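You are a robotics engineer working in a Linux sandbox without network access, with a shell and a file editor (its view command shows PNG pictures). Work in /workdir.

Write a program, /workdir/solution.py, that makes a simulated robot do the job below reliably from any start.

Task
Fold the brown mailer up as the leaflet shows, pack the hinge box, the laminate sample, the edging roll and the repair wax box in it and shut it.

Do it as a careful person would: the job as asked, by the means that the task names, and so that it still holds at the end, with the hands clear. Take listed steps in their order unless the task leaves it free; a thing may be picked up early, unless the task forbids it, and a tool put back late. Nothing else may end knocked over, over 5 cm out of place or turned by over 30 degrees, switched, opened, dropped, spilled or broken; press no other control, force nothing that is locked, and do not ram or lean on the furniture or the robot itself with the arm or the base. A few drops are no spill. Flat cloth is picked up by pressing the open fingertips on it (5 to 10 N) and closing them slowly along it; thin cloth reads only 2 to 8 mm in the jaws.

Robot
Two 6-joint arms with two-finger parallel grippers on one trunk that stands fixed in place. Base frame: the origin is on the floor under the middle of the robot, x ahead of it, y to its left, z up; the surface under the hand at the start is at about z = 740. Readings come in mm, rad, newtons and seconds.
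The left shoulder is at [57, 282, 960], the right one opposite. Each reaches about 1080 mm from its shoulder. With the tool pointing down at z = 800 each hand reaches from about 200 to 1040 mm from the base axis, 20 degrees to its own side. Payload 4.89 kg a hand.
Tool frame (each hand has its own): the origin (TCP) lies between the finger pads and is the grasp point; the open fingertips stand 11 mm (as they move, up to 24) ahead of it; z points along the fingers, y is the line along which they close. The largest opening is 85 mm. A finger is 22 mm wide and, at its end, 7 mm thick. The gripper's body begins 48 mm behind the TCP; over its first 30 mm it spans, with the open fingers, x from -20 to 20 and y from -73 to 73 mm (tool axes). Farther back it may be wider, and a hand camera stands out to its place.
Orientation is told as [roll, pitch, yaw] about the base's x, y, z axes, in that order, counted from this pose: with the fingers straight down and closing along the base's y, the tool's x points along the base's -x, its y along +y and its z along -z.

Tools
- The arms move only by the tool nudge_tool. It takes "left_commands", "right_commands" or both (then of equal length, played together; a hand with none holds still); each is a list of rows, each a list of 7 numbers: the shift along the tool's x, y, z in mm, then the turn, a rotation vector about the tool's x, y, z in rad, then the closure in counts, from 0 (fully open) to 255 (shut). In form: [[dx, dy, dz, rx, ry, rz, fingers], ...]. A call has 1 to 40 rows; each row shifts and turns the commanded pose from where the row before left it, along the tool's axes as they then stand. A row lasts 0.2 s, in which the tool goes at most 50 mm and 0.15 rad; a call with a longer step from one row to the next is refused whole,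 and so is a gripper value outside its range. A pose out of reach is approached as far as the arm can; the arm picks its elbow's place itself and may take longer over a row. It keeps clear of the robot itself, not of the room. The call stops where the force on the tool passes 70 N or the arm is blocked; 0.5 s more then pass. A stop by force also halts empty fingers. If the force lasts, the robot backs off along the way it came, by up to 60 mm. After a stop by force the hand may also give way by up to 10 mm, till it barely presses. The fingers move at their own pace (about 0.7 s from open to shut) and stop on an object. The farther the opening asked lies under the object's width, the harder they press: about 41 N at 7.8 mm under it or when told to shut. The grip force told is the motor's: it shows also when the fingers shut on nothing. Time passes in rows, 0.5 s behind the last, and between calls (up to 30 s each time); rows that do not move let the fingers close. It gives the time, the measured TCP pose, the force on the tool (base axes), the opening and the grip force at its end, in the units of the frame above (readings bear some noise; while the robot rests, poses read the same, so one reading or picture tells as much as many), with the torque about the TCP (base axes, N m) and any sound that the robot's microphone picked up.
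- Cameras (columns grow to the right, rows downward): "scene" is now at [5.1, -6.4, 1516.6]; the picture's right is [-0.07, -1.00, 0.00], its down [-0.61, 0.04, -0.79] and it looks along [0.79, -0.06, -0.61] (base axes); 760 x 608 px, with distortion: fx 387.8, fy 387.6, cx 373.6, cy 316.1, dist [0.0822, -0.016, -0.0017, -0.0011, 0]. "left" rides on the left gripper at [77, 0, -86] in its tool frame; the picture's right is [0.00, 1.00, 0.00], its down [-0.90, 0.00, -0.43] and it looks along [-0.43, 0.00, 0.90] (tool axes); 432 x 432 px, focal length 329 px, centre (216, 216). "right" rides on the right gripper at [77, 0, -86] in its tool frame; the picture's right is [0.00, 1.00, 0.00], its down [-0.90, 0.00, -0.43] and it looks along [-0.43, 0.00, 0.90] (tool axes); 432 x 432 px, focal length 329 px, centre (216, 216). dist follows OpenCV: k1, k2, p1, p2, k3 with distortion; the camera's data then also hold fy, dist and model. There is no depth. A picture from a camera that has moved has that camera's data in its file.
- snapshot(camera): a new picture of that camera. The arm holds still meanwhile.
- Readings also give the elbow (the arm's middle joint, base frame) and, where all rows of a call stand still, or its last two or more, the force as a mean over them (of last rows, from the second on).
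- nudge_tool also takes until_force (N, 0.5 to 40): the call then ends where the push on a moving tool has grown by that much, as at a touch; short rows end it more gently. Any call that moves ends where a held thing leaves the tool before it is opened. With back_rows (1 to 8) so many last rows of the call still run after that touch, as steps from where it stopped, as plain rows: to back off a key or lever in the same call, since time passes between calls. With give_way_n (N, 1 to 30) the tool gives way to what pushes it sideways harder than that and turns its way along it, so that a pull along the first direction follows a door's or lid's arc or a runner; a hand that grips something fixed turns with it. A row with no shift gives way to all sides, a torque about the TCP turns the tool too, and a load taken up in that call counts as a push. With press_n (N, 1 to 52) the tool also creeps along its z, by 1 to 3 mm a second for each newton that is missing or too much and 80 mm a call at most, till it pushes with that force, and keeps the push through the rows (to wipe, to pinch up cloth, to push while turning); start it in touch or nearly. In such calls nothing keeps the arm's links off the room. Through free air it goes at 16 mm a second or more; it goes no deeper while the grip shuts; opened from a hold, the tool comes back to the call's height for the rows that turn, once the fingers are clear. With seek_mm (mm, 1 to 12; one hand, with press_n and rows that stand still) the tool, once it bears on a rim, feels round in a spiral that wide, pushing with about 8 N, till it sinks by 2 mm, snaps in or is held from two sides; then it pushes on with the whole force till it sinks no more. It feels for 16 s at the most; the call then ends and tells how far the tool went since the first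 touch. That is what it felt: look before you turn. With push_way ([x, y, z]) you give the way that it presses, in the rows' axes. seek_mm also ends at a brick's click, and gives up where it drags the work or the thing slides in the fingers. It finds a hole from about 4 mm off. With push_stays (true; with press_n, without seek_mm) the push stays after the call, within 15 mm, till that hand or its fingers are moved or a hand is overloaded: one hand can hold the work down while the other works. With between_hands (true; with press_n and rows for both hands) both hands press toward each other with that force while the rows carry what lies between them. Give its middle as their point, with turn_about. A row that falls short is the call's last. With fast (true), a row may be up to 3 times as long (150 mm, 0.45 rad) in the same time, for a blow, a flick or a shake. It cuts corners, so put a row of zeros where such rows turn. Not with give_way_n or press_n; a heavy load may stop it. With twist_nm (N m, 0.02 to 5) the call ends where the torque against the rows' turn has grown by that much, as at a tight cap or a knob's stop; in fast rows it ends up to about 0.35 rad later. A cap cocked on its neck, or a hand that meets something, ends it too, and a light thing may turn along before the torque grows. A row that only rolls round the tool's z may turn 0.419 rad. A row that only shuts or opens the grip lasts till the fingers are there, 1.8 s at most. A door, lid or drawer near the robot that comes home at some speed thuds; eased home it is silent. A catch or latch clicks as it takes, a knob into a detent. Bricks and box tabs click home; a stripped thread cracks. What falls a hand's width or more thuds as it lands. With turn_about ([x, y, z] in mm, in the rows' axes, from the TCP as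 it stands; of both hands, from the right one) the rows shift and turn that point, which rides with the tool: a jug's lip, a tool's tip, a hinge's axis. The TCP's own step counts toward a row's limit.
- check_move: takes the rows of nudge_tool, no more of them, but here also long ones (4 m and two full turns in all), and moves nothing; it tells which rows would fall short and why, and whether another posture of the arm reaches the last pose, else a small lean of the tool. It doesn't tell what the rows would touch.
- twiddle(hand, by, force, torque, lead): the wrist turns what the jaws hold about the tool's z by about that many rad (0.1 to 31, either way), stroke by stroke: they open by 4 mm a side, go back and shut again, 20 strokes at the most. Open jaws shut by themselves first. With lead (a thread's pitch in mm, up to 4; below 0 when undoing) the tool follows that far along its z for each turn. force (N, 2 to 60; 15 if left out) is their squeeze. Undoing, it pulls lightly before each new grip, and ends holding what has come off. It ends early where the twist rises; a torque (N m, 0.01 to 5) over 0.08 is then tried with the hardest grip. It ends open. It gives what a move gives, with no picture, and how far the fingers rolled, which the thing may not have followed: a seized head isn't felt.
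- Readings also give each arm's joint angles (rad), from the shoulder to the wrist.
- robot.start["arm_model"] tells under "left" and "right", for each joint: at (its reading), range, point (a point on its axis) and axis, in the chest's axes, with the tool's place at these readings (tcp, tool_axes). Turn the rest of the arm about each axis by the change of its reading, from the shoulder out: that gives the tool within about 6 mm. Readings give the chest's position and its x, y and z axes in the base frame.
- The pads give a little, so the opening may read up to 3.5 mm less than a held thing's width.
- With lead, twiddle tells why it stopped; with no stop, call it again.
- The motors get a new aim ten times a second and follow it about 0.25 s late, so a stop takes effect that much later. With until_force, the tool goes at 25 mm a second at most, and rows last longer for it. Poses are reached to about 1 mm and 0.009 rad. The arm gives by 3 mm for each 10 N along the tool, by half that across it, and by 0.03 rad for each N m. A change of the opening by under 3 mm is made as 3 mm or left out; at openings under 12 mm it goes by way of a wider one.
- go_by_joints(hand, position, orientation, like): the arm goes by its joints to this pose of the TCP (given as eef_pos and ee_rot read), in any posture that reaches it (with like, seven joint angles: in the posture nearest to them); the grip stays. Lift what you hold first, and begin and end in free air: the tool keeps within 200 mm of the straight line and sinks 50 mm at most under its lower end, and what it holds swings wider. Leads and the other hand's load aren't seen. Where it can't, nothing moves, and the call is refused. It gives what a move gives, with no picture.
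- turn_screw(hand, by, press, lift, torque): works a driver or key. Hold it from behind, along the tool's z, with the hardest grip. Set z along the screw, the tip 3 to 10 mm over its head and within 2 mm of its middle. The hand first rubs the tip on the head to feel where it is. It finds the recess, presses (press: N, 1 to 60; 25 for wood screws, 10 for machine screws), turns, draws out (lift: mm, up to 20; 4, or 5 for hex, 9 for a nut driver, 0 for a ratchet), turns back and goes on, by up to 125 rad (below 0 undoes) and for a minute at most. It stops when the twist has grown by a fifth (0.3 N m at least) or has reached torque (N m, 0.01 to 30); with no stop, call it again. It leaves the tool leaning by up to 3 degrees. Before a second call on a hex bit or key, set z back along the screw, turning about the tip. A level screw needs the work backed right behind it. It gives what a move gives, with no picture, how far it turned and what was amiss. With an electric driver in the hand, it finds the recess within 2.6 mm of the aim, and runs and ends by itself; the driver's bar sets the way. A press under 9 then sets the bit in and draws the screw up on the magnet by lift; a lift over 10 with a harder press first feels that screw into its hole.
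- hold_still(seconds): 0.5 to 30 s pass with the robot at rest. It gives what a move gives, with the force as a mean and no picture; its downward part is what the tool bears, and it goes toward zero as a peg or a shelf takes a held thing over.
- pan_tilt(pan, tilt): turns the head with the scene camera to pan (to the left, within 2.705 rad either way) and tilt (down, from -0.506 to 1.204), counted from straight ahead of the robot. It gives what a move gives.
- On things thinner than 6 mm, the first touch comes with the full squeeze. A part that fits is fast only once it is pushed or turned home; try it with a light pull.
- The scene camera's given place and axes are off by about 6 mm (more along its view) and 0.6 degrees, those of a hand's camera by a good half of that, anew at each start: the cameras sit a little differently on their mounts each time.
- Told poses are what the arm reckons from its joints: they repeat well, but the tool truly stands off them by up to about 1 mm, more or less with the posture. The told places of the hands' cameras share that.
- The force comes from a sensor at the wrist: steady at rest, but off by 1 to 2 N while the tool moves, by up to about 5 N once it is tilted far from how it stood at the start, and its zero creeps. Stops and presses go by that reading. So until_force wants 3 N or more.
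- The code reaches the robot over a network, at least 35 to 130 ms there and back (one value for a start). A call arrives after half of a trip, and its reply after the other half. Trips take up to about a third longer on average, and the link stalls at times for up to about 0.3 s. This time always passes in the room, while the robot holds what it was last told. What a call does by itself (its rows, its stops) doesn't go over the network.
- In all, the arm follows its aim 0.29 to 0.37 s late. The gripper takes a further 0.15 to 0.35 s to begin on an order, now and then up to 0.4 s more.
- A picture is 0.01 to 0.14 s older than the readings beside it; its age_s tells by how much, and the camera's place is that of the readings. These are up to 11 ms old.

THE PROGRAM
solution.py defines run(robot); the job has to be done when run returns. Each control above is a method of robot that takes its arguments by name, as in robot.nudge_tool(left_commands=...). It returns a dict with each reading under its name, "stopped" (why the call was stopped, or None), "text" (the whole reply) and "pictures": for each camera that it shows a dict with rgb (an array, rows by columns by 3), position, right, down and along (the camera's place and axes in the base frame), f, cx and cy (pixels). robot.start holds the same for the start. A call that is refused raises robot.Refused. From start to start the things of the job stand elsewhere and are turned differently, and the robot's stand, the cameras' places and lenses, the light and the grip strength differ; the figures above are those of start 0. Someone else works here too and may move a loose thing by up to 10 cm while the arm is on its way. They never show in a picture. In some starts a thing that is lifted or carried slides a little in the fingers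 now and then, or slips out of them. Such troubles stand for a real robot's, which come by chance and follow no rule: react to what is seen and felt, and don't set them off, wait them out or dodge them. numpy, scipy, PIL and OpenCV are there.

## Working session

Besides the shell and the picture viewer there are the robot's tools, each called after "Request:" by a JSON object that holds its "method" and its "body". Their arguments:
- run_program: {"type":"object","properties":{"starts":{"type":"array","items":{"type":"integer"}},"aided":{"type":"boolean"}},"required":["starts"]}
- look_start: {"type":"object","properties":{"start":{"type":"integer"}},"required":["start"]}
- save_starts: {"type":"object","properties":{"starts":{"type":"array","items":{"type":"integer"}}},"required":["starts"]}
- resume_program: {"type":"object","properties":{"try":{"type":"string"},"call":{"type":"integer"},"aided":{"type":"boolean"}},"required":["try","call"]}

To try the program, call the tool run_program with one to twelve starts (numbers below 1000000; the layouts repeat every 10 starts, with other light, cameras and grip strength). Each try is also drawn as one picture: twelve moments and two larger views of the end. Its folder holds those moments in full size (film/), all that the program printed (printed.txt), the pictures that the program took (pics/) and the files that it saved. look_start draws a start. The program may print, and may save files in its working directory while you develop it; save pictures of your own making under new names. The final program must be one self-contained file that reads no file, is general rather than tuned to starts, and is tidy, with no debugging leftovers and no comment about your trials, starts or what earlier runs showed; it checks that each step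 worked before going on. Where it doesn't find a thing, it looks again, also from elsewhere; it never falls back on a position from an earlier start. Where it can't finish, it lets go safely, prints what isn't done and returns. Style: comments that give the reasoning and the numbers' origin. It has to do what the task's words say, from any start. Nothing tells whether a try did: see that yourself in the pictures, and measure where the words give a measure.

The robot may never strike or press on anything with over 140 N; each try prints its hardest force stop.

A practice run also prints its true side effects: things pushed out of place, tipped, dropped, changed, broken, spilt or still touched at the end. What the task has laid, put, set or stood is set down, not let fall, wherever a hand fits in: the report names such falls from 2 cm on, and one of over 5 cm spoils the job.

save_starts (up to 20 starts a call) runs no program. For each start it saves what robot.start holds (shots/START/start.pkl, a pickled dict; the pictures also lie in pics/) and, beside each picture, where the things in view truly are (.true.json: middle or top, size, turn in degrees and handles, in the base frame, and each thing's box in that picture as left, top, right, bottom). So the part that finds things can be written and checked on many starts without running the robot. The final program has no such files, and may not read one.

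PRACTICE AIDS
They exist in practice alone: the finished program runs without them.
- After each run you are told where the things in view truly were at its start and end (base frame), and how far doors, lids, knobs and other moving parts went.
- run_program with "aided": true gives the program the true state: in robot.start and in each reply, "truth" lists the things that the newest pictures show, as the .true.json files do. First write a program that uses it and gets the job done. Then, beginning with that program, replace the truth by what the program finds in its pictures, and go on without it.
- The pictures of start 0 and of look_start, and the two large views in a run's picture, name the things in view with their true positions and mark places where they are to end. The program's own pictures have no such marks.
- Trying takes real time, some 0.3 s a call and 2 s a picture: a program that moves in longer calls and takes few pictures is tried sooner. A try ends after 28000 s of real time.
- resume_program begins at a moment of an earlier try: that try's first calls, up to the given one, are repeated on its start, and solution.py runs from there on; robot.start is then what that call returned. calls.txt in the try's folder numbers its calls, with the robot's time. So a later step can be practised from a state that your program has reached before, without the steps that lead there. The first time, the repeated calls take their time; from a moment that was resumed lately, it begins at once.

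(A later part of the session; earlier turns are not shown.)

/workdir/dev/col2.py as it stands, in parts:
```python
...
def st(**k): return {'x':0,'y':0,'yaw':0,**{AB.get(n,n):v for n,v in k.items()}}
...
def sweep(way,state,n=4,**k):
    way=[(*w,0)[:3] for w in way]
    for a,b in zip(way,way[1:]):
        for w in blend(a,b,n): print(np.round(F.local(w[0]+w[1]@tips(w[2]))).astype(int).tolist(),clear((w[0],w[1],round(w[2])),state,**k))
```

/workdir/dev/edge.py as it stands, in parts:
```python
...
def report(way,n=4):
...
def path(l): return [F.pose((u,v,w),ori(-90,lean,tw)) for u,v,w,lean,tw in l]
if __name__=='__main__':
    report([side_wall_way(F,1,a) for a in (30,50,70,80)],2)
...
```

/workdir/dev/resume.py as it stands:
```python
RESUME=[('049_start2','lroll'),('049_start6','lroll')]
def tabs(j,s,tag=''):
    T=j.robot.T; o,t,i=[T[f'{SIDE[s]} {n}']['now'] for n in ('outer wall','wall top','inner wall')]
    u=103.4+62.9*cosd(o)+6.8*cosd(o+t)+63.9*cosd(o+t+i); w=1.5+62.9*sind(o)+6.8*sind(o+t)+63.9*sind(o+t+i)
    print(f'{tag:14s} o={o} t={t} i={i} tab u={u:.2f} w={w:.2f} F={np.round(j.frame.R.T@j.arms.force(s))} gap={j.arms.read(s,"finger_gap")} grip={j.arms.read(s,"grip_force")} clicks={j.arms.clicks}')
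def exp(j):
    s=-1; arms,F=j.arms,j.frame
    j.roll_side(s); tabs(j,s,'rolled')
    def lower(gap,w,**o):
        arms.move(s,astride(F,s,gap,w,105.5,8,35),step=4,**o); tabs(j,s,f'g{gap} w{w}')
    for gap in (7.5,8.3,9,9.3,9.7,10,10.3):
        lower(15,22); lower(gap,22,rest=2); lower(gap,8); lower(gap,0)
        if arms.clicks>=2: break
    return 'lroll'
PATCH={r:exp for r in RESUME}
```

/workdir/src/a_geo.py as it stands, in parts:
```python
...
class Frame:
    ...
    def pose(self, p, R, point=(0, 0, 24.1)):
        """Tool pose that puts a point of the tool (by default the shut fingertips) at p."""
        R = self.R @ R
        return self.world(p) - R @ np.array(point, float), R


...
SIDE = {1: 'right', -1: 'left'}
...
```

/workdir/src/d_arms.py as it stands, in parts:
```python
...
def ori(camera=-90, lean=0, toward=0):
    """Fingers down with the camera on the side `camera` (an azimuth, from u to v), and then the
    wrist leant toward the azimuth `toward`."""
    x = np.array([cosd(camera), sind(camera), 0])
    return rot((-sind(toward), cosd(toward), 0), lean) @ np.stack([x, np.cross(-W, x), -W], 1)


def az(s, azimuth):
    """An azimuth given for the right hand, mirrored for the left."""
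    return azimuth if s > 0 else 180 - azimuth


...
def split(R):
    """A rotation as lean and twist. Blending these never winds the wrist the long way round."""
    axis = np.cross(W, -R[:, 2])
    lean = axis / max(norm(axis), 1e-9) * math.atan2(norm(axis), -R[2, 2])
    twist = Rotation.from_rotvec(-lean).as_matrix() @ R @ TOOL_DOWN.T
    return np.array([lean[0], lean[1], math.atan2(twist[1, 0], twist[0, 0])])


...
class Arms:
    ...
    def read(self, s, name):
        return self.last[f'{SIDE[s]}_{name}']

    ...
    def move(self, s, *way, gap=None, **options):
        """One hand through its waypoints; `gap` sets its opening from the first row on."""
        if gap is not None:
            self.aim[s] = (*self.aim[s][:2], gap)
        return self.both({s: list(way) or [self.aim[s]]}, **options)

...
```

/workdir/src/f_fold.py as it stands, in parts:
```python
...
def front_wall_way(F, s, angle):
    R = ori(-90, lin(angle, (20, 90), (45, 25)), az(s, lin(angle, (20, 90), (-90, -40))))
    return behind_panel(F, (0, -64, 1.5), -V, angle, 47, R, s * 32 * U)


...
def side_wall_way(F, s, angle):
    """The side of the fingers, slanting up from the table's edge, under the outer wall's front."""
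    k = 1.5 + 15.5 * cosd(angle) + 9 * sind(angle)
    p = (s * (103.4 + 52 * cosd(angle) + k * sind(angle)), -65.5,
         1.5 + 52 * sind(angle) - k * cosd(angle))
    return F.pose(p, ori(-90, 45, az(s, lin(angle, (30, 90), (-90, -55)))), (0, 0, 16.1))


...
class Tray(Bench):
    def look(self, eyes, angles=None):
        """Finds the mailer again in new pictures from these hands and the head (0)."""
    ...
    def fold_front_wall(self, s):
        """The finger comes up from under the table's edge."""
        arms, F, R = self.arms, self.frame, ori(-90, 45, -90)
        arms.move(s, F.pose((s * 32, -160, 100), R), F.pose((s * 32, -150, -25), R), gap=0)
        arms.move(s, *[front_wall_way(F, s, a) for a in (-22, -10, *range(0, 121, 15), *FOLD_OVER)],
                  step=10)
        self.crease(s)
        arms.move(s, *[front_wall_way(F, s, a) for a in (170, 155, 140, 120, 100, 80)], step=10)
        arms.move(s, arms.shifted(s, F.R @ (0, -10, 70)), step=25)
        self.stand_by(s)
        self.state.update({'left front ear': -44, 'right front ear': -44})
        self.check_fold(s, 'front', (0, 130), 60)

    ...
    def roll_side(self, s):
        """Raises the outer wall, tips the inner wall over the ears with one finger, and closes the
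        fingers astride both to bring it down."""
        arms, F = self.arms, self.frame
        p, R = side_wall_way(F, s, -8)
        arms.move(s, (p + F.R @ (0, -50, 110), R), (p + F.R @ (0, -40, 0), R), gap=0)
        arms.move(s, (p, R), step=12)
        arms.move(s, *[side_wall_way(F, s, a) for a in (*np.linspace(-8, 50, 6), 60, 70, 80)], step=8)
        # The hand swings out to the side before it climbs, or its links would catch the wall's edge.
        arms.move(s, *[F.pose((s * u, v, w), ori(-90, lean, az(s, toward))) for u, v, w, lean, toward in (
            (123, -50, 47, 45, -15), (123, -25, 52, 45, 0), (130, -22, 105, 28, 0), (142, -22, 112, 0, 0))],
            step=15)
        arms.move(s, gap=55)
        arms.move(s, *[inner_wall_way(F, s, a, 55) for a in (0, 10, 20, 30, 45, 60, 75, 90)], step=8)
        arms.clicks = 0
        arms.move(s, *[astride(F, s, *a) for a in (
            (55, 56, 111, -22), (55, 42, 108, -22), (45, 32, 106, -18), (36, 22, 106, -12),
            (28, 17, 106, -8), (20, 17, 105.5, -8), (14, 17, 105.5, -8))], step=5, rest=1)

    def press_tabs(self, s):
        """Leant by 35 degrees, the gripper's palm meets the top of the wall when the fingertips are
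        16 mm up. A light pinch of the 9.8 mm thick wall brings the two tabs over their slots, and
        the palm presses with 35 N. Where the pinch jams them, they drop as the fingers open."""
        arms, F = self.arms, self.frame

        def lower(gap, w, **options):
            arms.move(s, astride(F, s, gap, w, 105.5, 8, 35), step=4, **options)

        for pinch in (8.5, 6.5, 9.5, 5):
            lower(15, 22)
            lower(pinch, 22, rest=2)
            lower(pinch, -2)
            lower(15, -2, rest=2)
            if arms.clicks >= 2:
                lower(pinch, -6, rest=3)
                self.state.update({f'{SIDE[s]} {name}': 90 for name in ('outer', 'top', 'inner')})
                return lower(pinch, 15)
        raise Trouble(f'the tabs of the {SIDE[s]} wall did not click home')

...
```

```bash
cd /workdir && cat > /tmp/e1.py <<'EOF'
exec(open('/workdir/dev/edge.py').read().split("if __name__")[0])
for l in (((122,-60,46,56,-45),(122,-57,48,56,-5),(122,-25,52,52,0),(130,-22,105,28,0)),
          ((123,-61,45,54,-40),(123,-58,47,54,5),(123,-25,52,50,5),(130,-22,105,28,0)),
          ((123,-60,45,50,-35),(123,-58,47,50,10),(123,-25,52,48,10),(130,-22,105,28,0))):
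    print(l); report([side_wall_way(F,1,80)]+path(l)[:3])
EOF
python3 /tmp/e1.py
```

```text
((122, -60, 46, 56, -45), (122, -57, 48, 56, -5), (122, -25, 52, 52, 0), (130, -22, 105, 28, 0))
[122, -60, 45] wall 80 at [114, -65, 55] edge ['10', '0'] low 35
[122, -60, 45] wall 80 at [115, -65, 55] edge ['11', '2'] low 35
[122, -60, 46] wall 79 at [115, -65, 56] edge ['12', '4'] low 35
[122, -60, 46] wall 78 at [116, -65, 57] edge ['8', '6'] low 32
[122, -59, 46] wall 78 at [117, -65, 57] edge ['8', '5'] low 36
[122, -58, 46] wall 77 at [117, -65, 57] edge ['9', '7'] low 37
[122, -58, 47] wall 77 at [118, -65, 58] edge ['9', '9'] low 39
[122, -57, 48] wall 76 at [118, -64, 53] edge ['10', '14'] low 41
[122, -49, 49] wall 76 at [118, -60, 54] edge ['8', '23'] low 42
[122, -41, 50] wall 77 at [118, -52, 55] edge ['13', '-'] low 44
[122, -33, 51] wall 77 at [118, -44, 56] edge ['-', '-'] low 45
[122, -25, 52] wall 77 at [119, -18, 65] edge ['-', '-'] low 46
((123, -61, 45, 54, -40), (123, -58, 47, 54, 5), (123, -25, 52, 50, 5), (130, -22, 105, 28, 0))
[123, -61, 45] wall 80 at [114, -65, 54] edge ['10', '-3'] low 35
[123, -61, 45] wall 79 at [115, -65, 55] edge ['11', '-0'] low 35
[123, -61, 45] wall 78 at [117, -65, 56] edge ['10', '2'] low 35
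[123, -61, 45] wall 77 at [118, -64, 58] edge ['7', '4'] low 35
[123, -60, 44] wall 77 at [118, -65, 56] edge ['7', '3'] low 36
[123, -59, 45] wall 76 at [119, -65, 56] edge ['6', '5'] low 37
[123, -59, 45] wall 76 at [119, -65, 58] edge ['8', '8'] low 39
[123, -58, 47] wall 75 at [120, -50, 60] edge ['9', '22'] low 40
[123, -50, 48] wall 76 at [120, -41, 61] edge ['8', '-'] low 42
[123, -42, 49] wall 76 at [120, -33, 62] edge ['22', '-'] low 43
[123, -33, 51] wall 76 at [120, -25, 63] edge ['-', '-'] low 45
[123, -25, 52] wall 77 at [120, -17, 64] edge ['-', '-'] low 46
((123, -60, 45, 50, -35), (123, -58, 47, 50, 10), (123, -25, 52, 48, 10), (130, -22, 105, 28, 0))
[123, -60, 45] wall 80 at [114, -65, 54] edge ['10', '-3'] low 35
[123, -60, 44] wall 79 at [115, -64, 55] edge ['5', '-2'] low 35
[123, -60, 45] wall 78 at [117, -64, 56] edge ['5', '-1'] low 35
[123, -60, 45] wall 77 at [118, -64, 57] edge ['7', '2'] low 36
[123, -59, 45] wall 77 at [118, -64, 56] edge ['2', '-0'] low 37
[123, -59, 45] wall 77 at [118, -64, 57] edge ['2', '2'] low 38
[123, -58, 46] wall 76 at [119, -64, 58] edge ['5', '5'] low 40
[123, -58, 47] wall 76 at [119, -49, 59] edge ['7', '21'] low 40
[123, -50, 48] wall 76 at [119, -41, 60] edge ['9', '-'] low 42
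[123, -42, 49] wall 77 at [119, -33, 61] edge ['30', '-'] low 43
[123, -33, 51] wall 77 at [119, -24, 63] edge ['-', '-'] low 44
[123, -25, 52] wall 77 at [119, -16, 64] edge ['-', '-'] low 45
```

```bash
cd /workdir && python3 - <<'EOF'
p='/workdir/src/f_fold.py'; t=open(p).read()
old=t[t.index("        # The hand swings out to the side before it climbs"):t.index("        arms.move(s, *[inner_wall_way")]
new='''        # The hand swings out to the side before it climbs, or its links would catch the wall's edge.
        arms.move(s, *[F.pose((s * u, v, w), ori(-90, lean, az(s, toward))) for u, v, w, lean, toward in (
            (122, -60, 46, 56, -45), (122, -57, 48, 56, -5), (122, -25, 52, 52, 0),
            (130, -22, 105, 28, 0), (142, -22, 112, 0, 0))], step=15)
        arms.move(s, gap=55, rest=1)
        self.state.update({f'{SIDE[s]} outer': 87, f'{SIDE[s]} top': 5, f'{SIDE[s]} inner': 5})
        self.look([s, -s, 0])
        F = self.frame
'''
t=t.replace(old,new)
t=t.replace('''        arms, F, R = self.arms, self.frame, ori(-90, 45, -90)
        arms.move(s, F.pose((s * 32, -160, 100), R), F.pose((s * 32, -150, -25), R), gap=0)
''','''        arms, F, R = self.arms, self.frame, ori(-90, 33, -90)
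        arms.move(s, F.pose((s * 32, -146, 100), R), F.pose((s * 32, -143, -22), R), gap=0)
''')
t=t.replace('''                lower(pinch, -6, rest=3)
''','''                lower(15, -6, rest=3)
''')
open(p,'w').write(t)
EOF
cat > /tmp/e2.py <<'EOF'
exec(open('/workdir/dev/col2.py').read())
R=ori(-90,33,-90); S=st(back=80,lid=-23,rbe=-44,lbe=-44)
sweep([F.pose((32,-146,100),R),F.pose((32,-143,-22),R),front_wall_way(F,1,-22),front_wall_way(F,1,-10)],S)
EOF
python3 /tmp/e2.py | sed 's/[a-z]*-table:[-0-9]*//g'; python3 dev/reach.py; grep -h "calibrate table" runs/04[4-9]_start*/log.txt | awk '{print $6,$7}' | sort -u | head -30; sed -n '/def track/,/^def /p' src/b_see.py src/c_find.py
```

```text
[32, -145, 69] 
[32, -144, 39] 
[32, -144, 8] 
[32, -143, -22]   
[32, -134, -22] pad-front:6[32,-134,-3]    
[32, -124, -22] pad-front:-0[32,-128,1]  fin-front:3[26,-131,-2]   
[32, -115, -22] pad-front:-1[32,-121,2]  fin-front:-1[27,-126,2]   
[32, -105, -22] pad-front:-1[32,-113,2]  fin-front:-1[27,-118,1]  link-front:8[20,-133,9]  
[32, -106, -20] pad-front:-1[32,-113,2]  fin-front:-1[23,-117,2]   
[32, -107, -18] pad-front:-1[32,-111,1]  fin-front:-1[26,-116,1]   
[32, -108, -16] pad-front:-1[32,-110,2]  fin-front:-1[26,-127,1]   
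[32, -109, -14] pad-front:-1[32,-110,2]  fin-front:-1[23,-125,2]   
635 -125 {}
555 -125 {'roll_side:r': (np.float64(0.14), 2, [153, -127, 100])}
[566.7, -27.6]
[568.0, 17.8]
[568.1, 17.9]
[569.2, -35.7]
[569.2, -35.8]
[569.7, 16.3]
[573.7, -113.4]
[574.6, 17.2]
[574.8, -33.7]
[574.9, 21.3]
[575.0, -32.6]
[575.0, -32.7]
[575.4, -83.6]
[575.6, 18.4]
[575.7, 18.4]
[575.8, 18.5]
[576.2, -131.6]
[577.8, 26.7]
[588.6, -73.6]
[614.2, 3.1]
[614.6, -91.0]
[622.7, -83.1]
[624.2, -77.7]
[624.2, -77.8]
[624.2, 18.2]
[624.6, -81.2]
[624.8, -81.1]
def track(views, state, angles, slack):
    """The mailer in these views, starting from its expected state. Its place may be off by about
    `slack`; each panel named in `angles` may stand anywhere in the range given."""
    if slack > 10:
        state = search_state(views, state, {key: (state[key] - d, state[key] + d, d / 12) for key, d
                                            in (('x', 100), ('y', 100), ('yaw', 30))})
    state = search_state(views, state, {key: (*span, 5) for key, span in angles.items()})
    spread = {key: 6 if key in angles else 3 if abs(state.get(key, 0)) > 5 else 1
              for key in PANELS if key != 'base'}
    return fit(MAILER, views, state, {**spread, 'x': slack, 'y': slack, 'yaw': slack / 3},
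               (12, 8, 4, 3, 3))


def find_table(view, state):
```

```bash
cd /workdir && python3 - <<'EOF'
p='/workdir/src/f_fold.py'; t=open(p).read()
t=t.replace('''        """The finger comes up from under the table's edge."""
        arms, F, R = self.arms, self.frame, ori(-90, 33, -90)
        arms.move(s, F.pose((s * 32, -146, 100), R), F.pose((s * 32, -143, -22), R), gap=0)
''','''        """The finger comes up from under the table's edge. It goes down steeply, which keeps the
        wrist off the robot's trunk."""
        arms, F, R = self.arms, self.frame, ori(-90, 33, -90)
        arms.move(s, F.pose((s * 32, -146, 100), R), F.pose((s * 32, -143, -22), R),
                  F.pose((s * 32, -122, -25), ori(-90, 45, -90)), gap=0, step=30)
''')
open(p,'w').write(t)
EOF
echo "RESUME=[]" > dev/resume.py; ./mk
```

```text
(no output)
```

Request:
{"method": "run_program", "body": {"starts": [1,2,6,9,3,7], "aided": true}}

```text
start 1: the program ran to its end; ended at 795 s after 441 calls; force stops 0; side effects: none; picture: runs/053_start1/film.png
truly, at the start (base frame, mm): brown mailer middle [753.0, -91.0, 741.0], turned -112.0 degrees; hinge box middle [892.0, 211.0, 749.0], turned 38.0 degrees; brown mailer inside top [757.0, -93.0, 743.0], turned -112.0 degrees; laminate sample middle [969.0, -405.0, 749.0], turned -93.0 degrees; edging roll middle [825.0, -462.0, 749.0], turned -170.0 degrees; repair wax box middle [750.0, 348.0, 748.0], turned 64.0 degrees; brown mailer right inner wall middle [678.0, -281.0, 741.0], turned to 0.0 degrees (shut 90.0, open 0.0); brown mailer right wall top middle [690.0, -249.0, 741.0], turned to 0.0 degrees (shut 90.0, open 0.0); brown mailer right outer wall middle [703.0, -217.0, 741.0], turned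 to 0.0 degrees (shut 90.0, open 0.0); brown mailer right back ear middle [793.0, -246.0, 741.0], turned to 0.0 degrees (shut 90.0, open 0.0); brown mailer right front ear middle [618.0, -176.0, 741.0], turned to -0.0 degrees (shut 90.0, open 0.0); brown mailer right lid wing middle [888.0, -270.0, 741.0], turned to 0.0 degrees (shut 90.0, open 0.0); brown mailer left front ear middle [714.0, 63.0, 741.0], turned to -0.0 degrees (shut 90.0, open 0.0); brown mailer front wall middle [665.0, -56.0, 741.0], turned to 0.0 degrees (shut 90.0, open 0.0); brown mailer back wall middle [842.0, -127.0, 741.0], turned to -0.0 degrees (shut 90.0, open 0.0)
truly, at the end (base frame, mm): brown mailer left wall top middle [706.0, 19.0, 804.0], turned to 91.7 degrees (shut 90.0, open 0.0); brown mailer right wall top middle [708.0, -181.0, 804.0], turned to 92.1 degrees (shut 90.0, open 0.0); brown mailer left outer wall middle [706.0, 23.0, 773.0], turned to 89.6 degrees (shut 90.0, open 0.0); brown mailer right outer wall middle [708.0, -184.0, 773.0], turned to 89.6 degrees (shut 90.0, open 0.0); brown mailer left lid wing middle [707.0, 10.0, 779.0], turned to 92.7 degrees (shut 90.0, open 0.0); brown mailer left inner wall middle [706.0, 16.0, 773.0], turned to 87.7 degrees (shut 90.0, open 0.0); brown mailer right lid wing middle [708.0, -172.0, 779.0], turned to 90.7 degrees (shut 90.0, open 0.0); brown mailer right inner wall middle [708.0, -177.0, 773.0], turned to 87.2 degrees (shut 90.0, open 0.0); brown mailer lid middle [708.0, -81.0, 803.0], turned to 91.0 degrees (shut 90.0, open 0.0); brown mailer tuck flap middle [646.0, -81.0, 772.0], turned to 88.6 degrees (shut 90.0, open 0.0); brown mailer front wall middle [643.0, -81.0, 773.0], turned to 89.5 degrees (shut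 90.0, open 0.0); brown mailer back wall middle [771.0, -80.0, 773.0], turned to 90.9 degrees (shut 90.0, open 0.0); leaflet middle [1089.0, 293.0, 873.0], turned -94.0 degrees
truly, parts that move: brown mailer right inner wall turns from 90 (shut) to 0 (open) degrees: 0 at the start, 0 to 107.8 on the way, 87.2 at the end; brown mailer right wall top turns from 90 (shut) to 0 (open) degrees: 0 at the start, 0 to 94.1 on the way, 92.1 at the end; brown mailer right outer wall turns from 90 (shut) to 0 (open) degrees: 0 at the start, 0 to 90.4 on the way, 89.6 at the end; brown mailer right back ear turns from 90 (shut) to 0 (open) degrees: 0 at the start, -78.9 to 155.8 on the way, 89.6 at the end; brown mailer right front ear turns from 90 (shut) to 0 (open) degrees: -0 at the start, -76.8 to 158.4 on the way, 89.6 at the end; brown mailer right lid wing turns from 90 (shut) to 0 (open) degrees: 0 at the start, -13 to 157.6 on the way, 90.7 at the end; brown mailer left front ear turns from 90 (shut) to 0 (open) degrees: -0 at the start, -78.9 to 160.6 on the way, 89.6 at the end; brown mailer front wall turns from 90 (shut) to 0 (open) degrees: 0 at the start, -1.9 to 161.6 on the way, 89.5 at the end
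The edging roll slipped out of the fingers.
done 795.0

start 2: the program ran to its end; ended at 805 s after 444 calls; force stops 0; side effects: none; picture: runs/053_start2/film.png
truly, at the start (base frame, mm): brown mailer middle [762.0, -21.0, 741.0], turned -123.0 degrees; hinge box middle [907.0, 308.0, 749.0], turned -68.0 degrees; brown mailer inside top [766.0, -23.0, 743.0], turned -123.0 degrees; laminate sample middle [806.0, -443.0, 749.0], turned -57.0 degrees; edging roll middle [721.0, -332.0, 749.0], turned -97.0 degrees; repair wax box middle [638.0, 191.0, 748.0], turned 31.0 degrees; brown mailer left front ear middle [754.0, 139.0, 741.0], turned to -0.0 degrees (shut 90.0, open 0.0); brown mailer front wall middle [683.0, 32.0, 741.0], turned to 0.0 degrees (shut 90.0, open 0.0); brown mailer left wall top middle [856.0, 121.0, 741.0], turned to 0.0 degrees (shut 90.0, open 0.0); brown mailer left outer wall middle [837.0, 92.0, 741.0], turned to 0.0 degrees (shut 90.0, open 0.0); brown mailer left inner wall middle [875.0, 150.0, 741.0], turned to 0.0 degrees (shut 90.0, open 0.0); brown mailer right inner wall middle [650.0, -191.0, 741.0], turned to 0.0 degrees (shut 90.0, open 0.0); brown mailer right wall top middle [669.0, -162.0, 741.0], turned to 0.0 degrees (shut 90.0, open 0.0); brown mailer right front ear middle [613.0, -76.0, 741.0], turned to -0.0 degrees (shut 90.0, open 0.0); brown mailer right outer wall middle [688.0, -133.0, 741.0], turned to 0.0 degrees (shut 90.0, open 0.0); brown mailer left back ear middle [912.0, 35.0, 741.0], turned to 0.0 degrees (shut 90.0, open 0.0)
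truly, at the end (base frame, mm): brown mailer left wall top middle [654.0, 70.0, 804.0], turned to 91.6 degrees (shut 90.0, open 0.0); brown mailer right wall top middle [654.0, -131.0, 804.0], turned to 91.6 degrees (shut 90.0, open 0.0); brown mailer left outer wall middle [654.0, 73.0, 773.0], turned to 89.6 degrees (shut 90.0, open 0.0); brown mailer right outer wall middle [654.0, -134.0, 773.0], turned to 89.6 degrees (shut 90.0, open 0.0); brown mailer left inner wall middle [654.0, 66.0, 773.0], turned to 87.7 degrees (shut 90.0, open 0.0); brown mailer left lid wing middle [654.0, 60.0, 779.0], turned to 94.2 degrees (shut 90.0, open 0.0); brown mailer right lid wing middle [654.0, -122.0, 779.0], turned to 92.0 degrees (shut 90.0, open 0.0); brown mailer right inner wall middle [654.0, -127.0, 773.0], turned to 87.7 degrees (shut 90.0, open 0.0); brown mailer lid middle [654.0, -31.0, 802.0], turned to 91.0 degrees (shut 90.0, open 0.0); brown mailer tuck flap middle [592.0, -31.0, 772.0], turned to 88.6 degrees (shut 90.0, open 0.0); brown mailer front wall middle [589.0, -31.0, 773.0], turned to 89.3 degrees (shut 90.0, open 0.0); brown mailer back wall middle [717.0, -31.0, 773.0], turned to 91.0 degrees (shut 90.0, open 0.0); leaflet middle [1059.0, 356.0, 873.0], turned -89.0 degrees
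truly, parts that move: brown mailer left front ear turns from 90 (shut) to 0 (open) degrees: -0 at the start, -78.9 to 159.6 on the way, 89.6 at the end; brown mailer front wall turns from 90 (shut) to 0 (open) degrees: 0 at the start, -1.9 to 161.7 on the way, 89.3 at the end; brown mailer left wall top turns from 90 (shut) to 0 (open) degrees: 0 at the start, 0 to 94 on the way, 91.6 at the end; brown mailer left outer wall turns from 90 (shut) to 0 (open) degrees: 0 at the start, 0 to 90.5 on the way, 89.6 at the end; brown mailer left inner wall turns from 90 (shut) to 0 (open) degrees: 0 at the start, 0 to 115 on the way, 87.7 at the end; brown mailer right inner wall turns from 90 (shut) to 0 (open) degrees: 0 at the start, 0 to 101.6 on the way, 87.7 at the end; brown mailer right wall top turns from 90 (shut) to 0 (open) degrees: 0 at the start, 0 to 94.1 on the way, 91.6 at the end; brown mailer right front ear turns from 90 (shut) to 0 (open) degrees: -0 at the start, -76.9 to 158.8 on the way, 89.6 at the end
done 804.8

start 6: the program ran to its end; ended at 776 s after 431 calls; force stops 0; side effects: none; picture: runs/053_start6/film.png
truly, at the start (base frame, mm): brown mailer middle [717.0, 27.0, 741.0], turned -103.0 degrees; hinge box middle [700.0, 378.0, 749.0], turned 67.0 degrees; brown mailer inside top [721.0, 26.0, 743.0], turned -103.0 degrees; laminate sample middle [778.0, -335.0, 749.0], turned 136.0 degrees; edging roll middle [846.0, -241.0, 749.0], turned 57.0 degrees; repair wax box middle [884.0, 230.0, 748.0], turned 13.0 degrees; brown mailer left front ear middle [655.0, 173.0, 741.0], turned to -0.0 degrees (shut 90.0, open 0.0); brown mailer left inner wall middle [764.0, 225.0, 741.0], turned to 0.0 degrees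 (shut 90.0, open 0.0); brown mailer left wall top middle [756.0, 192.0, 741.0], turned to 0.0 degrees (shut 90.0, open 0.0); brown mailer left outer wall middle [748.0, 158.0, 741.0], turned to 0.0 degrees (shut 90.0, open 0.0); brown mailer front wall middle [624.0, 49.0, 741.0], turned to 0.0 degrees (shut 90.0, open 0.0); brown mailer left back ear middle [838.0, 130.0, 741.0], turned to 0.0 degrees (shut 90.0, open 0.0); brown mailer right inner wall middle [670.0, -172.0, 741.0], turned to 0.0 degrees (shut 90.0, open 0.0); brown mailer right wall top middle [678.0, -139.0, 741.0], turned to 0.0 degrees (shut 90.0, open 0.0); brown mailer right front ear middle [596.0, -77.0, 741.0], turned to -0.0 degrees (shut 90.0, open 0.0); brown mailer right outer wall middle [686.0, -105.0, 741.0], turned to 0.0 degrees (shut 90.0, open 0.0)
truly, at the end (base frame, mm): brown mailer left wall top middle [656.0, 122.0, 804.0], turned to 92.0 degrees (shut 90.0, open 0.0); brown mailer right wall top middle [659.0, -79.0, 804.0], turned to 91.8 degrees (shut 90.0, open 0.0); brown mailer left outer wall middle [656.0, 125.0, 773.0], turned to 89.6 degrees (shut 90.0, open 0.0); brown mailer right outer wall middle [659.0, -82.0, 773.0], turned to 89.6 degrees (shut 90.0, open 0.0); brown mailer left lid wing middle [656.0, 112.0, 779.0], turned to 93.3 degrees (shut 90.0, open 0.0); brown mailer right lid wing middle [659.0, -70.0, 779.0], turned to 91.4 degrees (shut 90.0, open 0.0); brown mailer left inner wall middle [656.0, 118.0, 773.0], turned to 87.3 degrees (shut 90.0, open 0.0); brown mailer right inner wall middle [659.0, -75.0, 773.0], turned to 87.6 degrees (shut 90.0, open 0.0); brown mailer lid middle [658.0, 22.0, 802.0], turned to 91.3 degrees (shut 90.0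, open 0.0); brown mailer front wall middle [593.0, 20.0, 773.0], turned to 89.3 degrees (shut 90.0, open 0.0); brown mailer tuck flap middle [596.0, 21.0, 772.0], turned to 88.2 degrees (shut 90.0, open 0.0); brown mailer back wall middle [721.0, 23.0, 773.0], turned to 90.8 degrees (shut 90.0, open 0.0); leaflet middle [1053.0, 398.0, 873.0], turned -91.0 degrees
truly, parts that move: brown mailer left front ear turns from 90 (shut) to 0 (open) degrees: -0 at the start, -78.9 to 159 on the way, 89.6 at the end; brown mailer left inner wall turns from 90 (shut) to 0 (open) degrees: 0 at the start, 0 to 110.8 on the way, 87.3 at the end; brown mailer left wall top turns from 90 (shut) to 0 (open) degrees: 0 at the start, 0 to 93.9 on the way, 92 at the end; brown mailer left outer wall turns from 90 (shut) to 0 (open) degrees: 0 at the start, 0 to 90.4 on the way, 89.6 at the end; brown mailer front wall turns from 90 (shut) to 0 (open) degrees: 0 at the start, -2 to 161.6 on the way, 89.3 at the end; brown mailer left back ear turns from 90 (shut) to 0 (open) degrees: 0 at the start, -78.9 to 156.2 on the way, 89.6 at the end; brown mailer right inner wall turns from 90 (shut) to 0 (open) degrees: 0 at the start, 0 to 108 on the way, 87.6 at the end; brown mailer right wall top turns from 90 (shut) to 0 (open) degrees: 0 at the start, 0 to 94 on the way, 91.8 at the end
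TROUBLE end the lid has come open again

start 9: the program ran to its end; ended at 854 s after 484 calls; force stops 0; side effects: none; picture: runs/053_start9/film.png
truly, at the start (base frame, mm): brown mailer middle [774.0, -227.0, 741.0], turned 7.0 degrees; hinge box middle [718.0, 123.0, 749.0], turned -128.0 degrees; brown mailer inside top [773.0, -223.0, 743.0], turned 7.0 degrees; laminate sample middle [825.0, -482.0, 749.0], turned 9.0 degrees; edging roll middle [711.0, -457.0, 749.0], turned -171.0 degrees; repair wax box middle [764.0, 251.0, 748.0], turned 131.0 degrees; brown mailer left lid wing middle [634.0, -53.0, 741.0], turned to 0.0 degrees (shut 90.0, open 0.0); brown mailer tuck flap middle [738.0, 50.0, 741.0], turned to -0.0 degrees (shut 90.0, open 0.0); brown mailer lid middle [749.0, -39.0, 741.0], turned to 0.0 degrees (shut 90.0, open 0.0); brown mailer left inner wall middle [571.0, -253.0, 741.0], turned to -0.0 degrees (shut 90.0, open 0.0); brown mailer left front ear middle [658.0, -337.0, 741.0], turned to -0.0 degrees (shut 90.0, open 0.0); brown mailer left back ear middle [634.0, -150.0, 741.0], turned to 0.0 degrees (shut 90.0, open 0.0); brown mailer left wall top middle [605.0, -249.0, 741.0], turned to -0.0 degrees (shut 90.0, open 0.0); brown mailer left outer wall middle [640.0, -244.0, 741.0], turned to -0.0 degrees (shut 90.0, open 0.0); brown mailer back wall middle [761.0, -132.0, 741.0], turned to -0.0 degrees (shut 90.0, open 0.0); brown mailer right lid wing middle [864.0, -23.0, 741.0], turned to 0.0 degrees (shut 90.0, open 0.0)
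truly, at the end (base frame, mm): brown mailer left wall top middle [652.0, -37.0, 804.0], turned to 92.5 degrees (shut 90.0, open 0.0); brown mailer right wall top middle [657.0, -238.0, 804.0], turned to 92.7 degrees (shut 90.0, open 0.0); brown mailer left outer wall middle [652.0, -34.0, 773.0], turned to 89.6 degrees (shut 90.0, open 0.0); brown mailer right outer wall middle [657.0, -241.0, 773.0], turned to 89.6 degrees (shut 90.0, open 0.0); brown mailer left lid wing middle [653.0, -47.0, 779.0], turned to 93.3 degrees (shut 90.0, open 0.0); brown mailer left inner wall middle [652.0, -41.0, 773.0], turned to 86.8 degrees (shut 90.0, open 0.0); brown mailer right inner wall middle [657.0, -234.0, 773.0], turned to 86.6 degrees (shut 90.0, open 0.0); brown mailer right lid wing middle [657.0, -228.0, 779.0], turned to 93.8 degrees (shut 90.0, open 0.0); brown mailer lid middle [655.0, -137.0, 802.0], turned to 91.1 degrees (shut 90.0, open 0.0); brown mailer tuck flap middle [593.0, -139.0, 772.0], turned to 88.4 degrees (shut 90.0, open 0.0); brown mailer front wall middle [590.0, -139.0, 773.0], turned to 89.4 degrees (shut 90.0, open 0.0); brown mailer back wall middle [718.0, -136.0, 773.0], turned to 91.0 degrees (shut 90.0, open 0.0); leaflet middle [1001.0, 234.0, 873.0], turned -86.0 degrees
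truly, parts that move: brown mailer left lid wing turns from 90 (shut) to 0 (open) degrees: 0 at the start, 0 to 161.1 on the way, 93.3 at the end; brown mailer tuck flap turns from 90 (shut) to 0 (open) degrees: -0 at the start, -0 to 113.7 on the way, 88.4 at the end; brown mailer lid turns from 90 (shut) to 0 (open) degrees: 0 at the start, -52.6 to 91.1 on the way, 91.1 at the end; brown mailer left inner wall turns from 90 (shut) to 0 (open) degrees: -0 at the start, -0 to 103.6 on the way, 86.8 at the end; brown mailer left front ear turns from 90 (shut) to 0 (open) degrees: -0 at the start, -78.9 to 160.4 on the way, 89.6 at the end; brown mailer left back ear turns from 90 (shut) to 0 (open) degrees: 0 at the start, -78.9 to 154.9 on the way, 89.4 at the end; brown mailer left wall top turns from 90 (shut) to 0 (open) degrees: -0 at the start, -0 to 94.4 on the way, 92.5 at the end; brown mailer left outer wall turns from 90 (shut) to 0 (open) degrees: -0 at the start, -0 to 90.4 on the way, 89.6 at the end
done 853.3

start 3: the program ran to its end; ended at 744 s after 410 calls; force stops 0; side effects: none; picture: runs/053_start3/film.png
truly, at the start (base frame, mm): brown mailer middle [749.0, -76.0, 741.0], turned -103.0 degrees; hinge box middle [742.0, 239.0, 749.0], turned -61.0 degrees; brown mailer inside top [753.0, -77.0, 743.0], turned -103.0 degrees; laminate sample middle [735.0, -385.0, 749.0], turned -33.0 degrees; edging roll middle [958.0, -440.0, 749.0], turned 101.0 degrees; repair wax box middle [966.0, 193.0, 748.0], turned 21.0 degrees; brown mailer left front ear middle [687.0, 71.0, 741.0], turned to -0.0 degrees (shut 90.0, open 0.0); brown mailer left inner wall middle [796.0, 122.0, 741.0], turned to 0.0 degrees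 (shut 90.0, open 0.0); brown mailer left wall top middle [788.0, 89.0, 741.0], turned to 0.0 degrees (shut 90.0, open 0.0); brown mailer right front ear middle [627.0, -180.0, 741.0], turned to -0.0 degrees (shut 90.0, open 0.0); brown mailer left outer wall middle [780.0, 55.0, 741.0], turned to 0.0 degrees (shut 90.0, open 0.0); brown mailer right inner wall middle [702.0, -275.0, 741.0], turned to 0.0 degrees (shut 90.0, open 0.0); brown mailer right wall top middle [710.0, -242.0, 741.0], turned to 0.0 degrees (shut 90.0, open 0.0); brown mailer right outer wall middle [718.0, -208.0, 741.0], turned to 0.0 degrees (shut 90.0, open 0.0); brown mailer left back ear middle [871.0, 27.0, 741.0], turned to 0.0 degrees (shut 90.0, open 0.0); brown mailer front wall middle [656.0, -54.0, 741.0], turned to 0.0 degrees (shut 90.0, open 0.0)
truly, at the end (base frame, mm): brown mailer middle [704.0, -77.0, 741.0], turned -89.0 degrees; edging roll middle [683.0, -110.0, 752.0], turned 102.0 degrees; brown mailer right wall top middle [704.0, -177.0, 804.0], turned to 91.8 degrees (shut 90.0, open 0.0); brown mailer left wall top middle [703.0, 23.0, 804.0], turned to 91.6 degrees (shut 90.0, open 0.0); brown mailer right lid wing middle [701.0, -168.0, 789.0], turned to 93.2 degrees (shut 90.0, open 0.0); brown mailer right outer wall middle [705.0, -181.0, 773.0], turned to 89.6 degrees (shut 90.0, open 0.0); brown mailer left lid wing middle [700.0, 14.0, 789.0], turned to 91.9 degrees (shut 90.0, open 0.0); brown mailer left outer wall middle [703.0, 26.0, 773.0], turned to 89.6 degrees (shut 90.0, open 0.0); brown mailer right inner wall middle [704.0, -173.0, 773.0], turned to 87.6 degrees (shut 90.0, open 0.0); brown mailer left inner wall middle [703.0, 19.0, 773.0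], turned to 87.7 degrees (shut 90.0, open 0.0); brown mailer lid middle [704.0, -77.0, 812.0], turned to 82.1 degrees (shut 90.0, open 0.0); brown mailer tuck flap middle [643.0, -78.0, 791.0], turned to 96.6 degrees (shut 90.0, open 0.0); brown mailer front wall middle [639.0, -78.0, 773.0], turned to 89.8 degrees (shut 90.0, open 0.0); brown mailer back wall middle [767.0, -76.0, 773.0], turned to 91.0 degrees (shut 90.0, open 0.0)
truly, parts that move: brown mailer left front ear turns from 90 (shut) to 0 (open) degrees: -0 at the start, -78.9 to 158.9 on the way, 89.6 at the end; brown mailer left inner wall turns from 90 (shut) to 0 (open) degrees: 0 at the start, 0 to 110.9 on the way, 87.7 at the end; brown mailer left wall top turns from 90 (shut) to 0 (open) degrees: 0 at the start, 0 to 93.4 on the way, 91.6 at the end; brown mailer right front ear turns from 90 (shut) to 0 (open) degrees: -0 at the start, -77.2 to 159.1 on the way, 89.6 at the end; brown mailer left outer wall turns from 90 (shut) to 0 (open) degrees: 0 at the start, 0 to 90.5 on the way, 89.6 at the end; brown mailer right inner wall turns from 90 (shut) to 0 (open) degrees: 0 at the start, 0 to 109 on the way, 87.6 at the end; brown mailer right wall top turns from 90 (shut) to 0 (open) degrees: 0 at the start, 0 to 94.1 on the way, 91.8 at the end; brown mailer right outer wall turns from 90 (shut) to 0 (open) degrees: 0 at the start, 0 to 90.4 on the way, 89.6 at the end
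done 743.6

start 7: the program ran to its end; ended at 708 s after 390 calls; force stops 0; side effects: none; picture: runs/053_start7/film.png
truly, at the start (base frame, mm): brown mailer middle [734.0, 18.0, 741.0], turned -83.0 degrees; hinge box middle [859.0, 376.0, 749.0], turned -54.0 degrees; brown mailer inside top [738.0, 19.0, 743.0], turned -83.0 degrees; laminate sample middle [687.0, -276.0, 749.0], turned 160.0 degrees; edging roll middle [808.0, -338.0, 749.0], turned 38.0 degrees; repair wax box middle [718.0, 317.0, 748.0], turned -7.0 degrees; brown mailer left inner wall middle [710.0, 221.0, 741.0], turned to 0.0 degrees (shut 90.0, open 0.0); brown mailer left wall top middle [714.0, 187.0, 741.0], turned to 0.0 degrees (shut 90.0, open 0.0); brown mailer left outer wall middle [718.0, 152.0, 741.0], turned to 0.0 degrees (shut 90.0, open 0.0); brown mailer left front ear middle [625.0, 135.0, 741.0], turned to -0.0 degrees (shut 90.0, open 0.0); brown mailer left back ear middle [812.0, 157.0, 741.0], turned to 0.0 degrees (shut 90.0, open 0.0); brown mailer right front ear middle [656.0, -121.0, 741.0], turned to -0.0 degrees (shut 90.0, open 0.0); brown mailer left lid wing middle [910.0, 155.0, 741.0], turned to 0.0 degrees (shut 90.0, open 0.0); brown mailer right inner wall middle [758.0, -185.0, 741.0], turned to 0.0 degrees (shut 90.0, open 0.0); brown mailer right wall top middle [754.0, -151.0, 741.0], turned to 0.0 degrees (shut 90.0, open 0.0); brown mailer right outer wall middle [750.0, -116.0, 741.0], turned to 0.0 degrees (shut 90.0, open 0.0)
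truly, at the end (base frame, mm): brown mailer right wall top middle [661.0, -81.0, 804.0], turned to 92.2 degrees (shut 90.0, open 0.0); brown mailer left wall top middle [651.0, 119.0, 804.0], turned to 92.7 degrees (shut 90.0, open 0.0); brown mailer right outer wall middle [661.0, -84.0, 773.0], turned to 89.6 degrees (shut 90.0, open 0.0); brown mailer left outer wall middle [651.0, 123.0, 773.0], turned to 89.6 degrees (shut 90.0, open 0.0); brown mailer left lid wing middle [651.0, 110.0, 780.0], turned to 92.1 degrees (shut 90.0, open 0.0); brown mailer right lid wing middle [660.0, -71.0, 780.0], turned to 93.3 degrees (shut 90.0, open 0.0); brown mailer right inner wall middle [661.0, -77.0, 773.0], turned to 87.2 degrees (shut 90.0, open 0.0); brown mailer left inner wall middle [651.0, 116.0, 773.0], turned to 86.6 degrees (shut 90.0, open 0.0); brown mailer lid middle [656.0, 19.0, 803.0], turned to 90.2 degrees (shut 90.0, open 0.0); brown mailer tuck flap middle [595.0, 16.0, 773.0], turned to 89.4 degrees (shut 90.0, open 0.0); brown mailer front wall middle [592.0, 16.0, 773.0], turned to 89.2 degrees (shut 90.0, open 0.0); brown mailer back wall middle [719.0, 22.0, 773.0], turned to 91.1 degrees (shut 90.0, open 0.0)
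truly, parts that move: brown mailer left inner wall turns from 90 (shut) to 0 (open) degrees: 0 at the start, 0 to 115 on the way, 86.6 at the end; brown mailer left wall top turns from 90 (shut) to 0 (open) degrees: 0 at the start, 0 to 94.1 on the way, 92.7 at the end; brown mailer left outer wall turns from 90 (shut) to 0 (open) degrees: 0 at the start, 0 to 90.4 on the way, 89.6 at the end; brown mailer left front ear turns from 90 (shut) to 0 (open) degrees: -0 at the start, -78.9 to 159.5 on the way, 89.6 at the end; brown mailer left back ear turns from 90 (shut) to 0 (open) degrees: 0 at the start, -78.9 to 156.4 on the way, 89.6 at the end; brown mailer right front ear turns from 90 (shut) to 0 (open) degrees: -0 at the start, -76.7 to 158.4 on the way, 89.6 at the end; brown mailer left lid wing turns from 90 (shut) to 0 (open) degrees: 0 at the start, 0 to 159.2 on the way, 92.1 at the end; brown mailer right inner wall turns from 90 (shut) to 0 (open) degrees: 0 at the start, 0 to 102 on the way, 87.2 at the end
done 707.5
```

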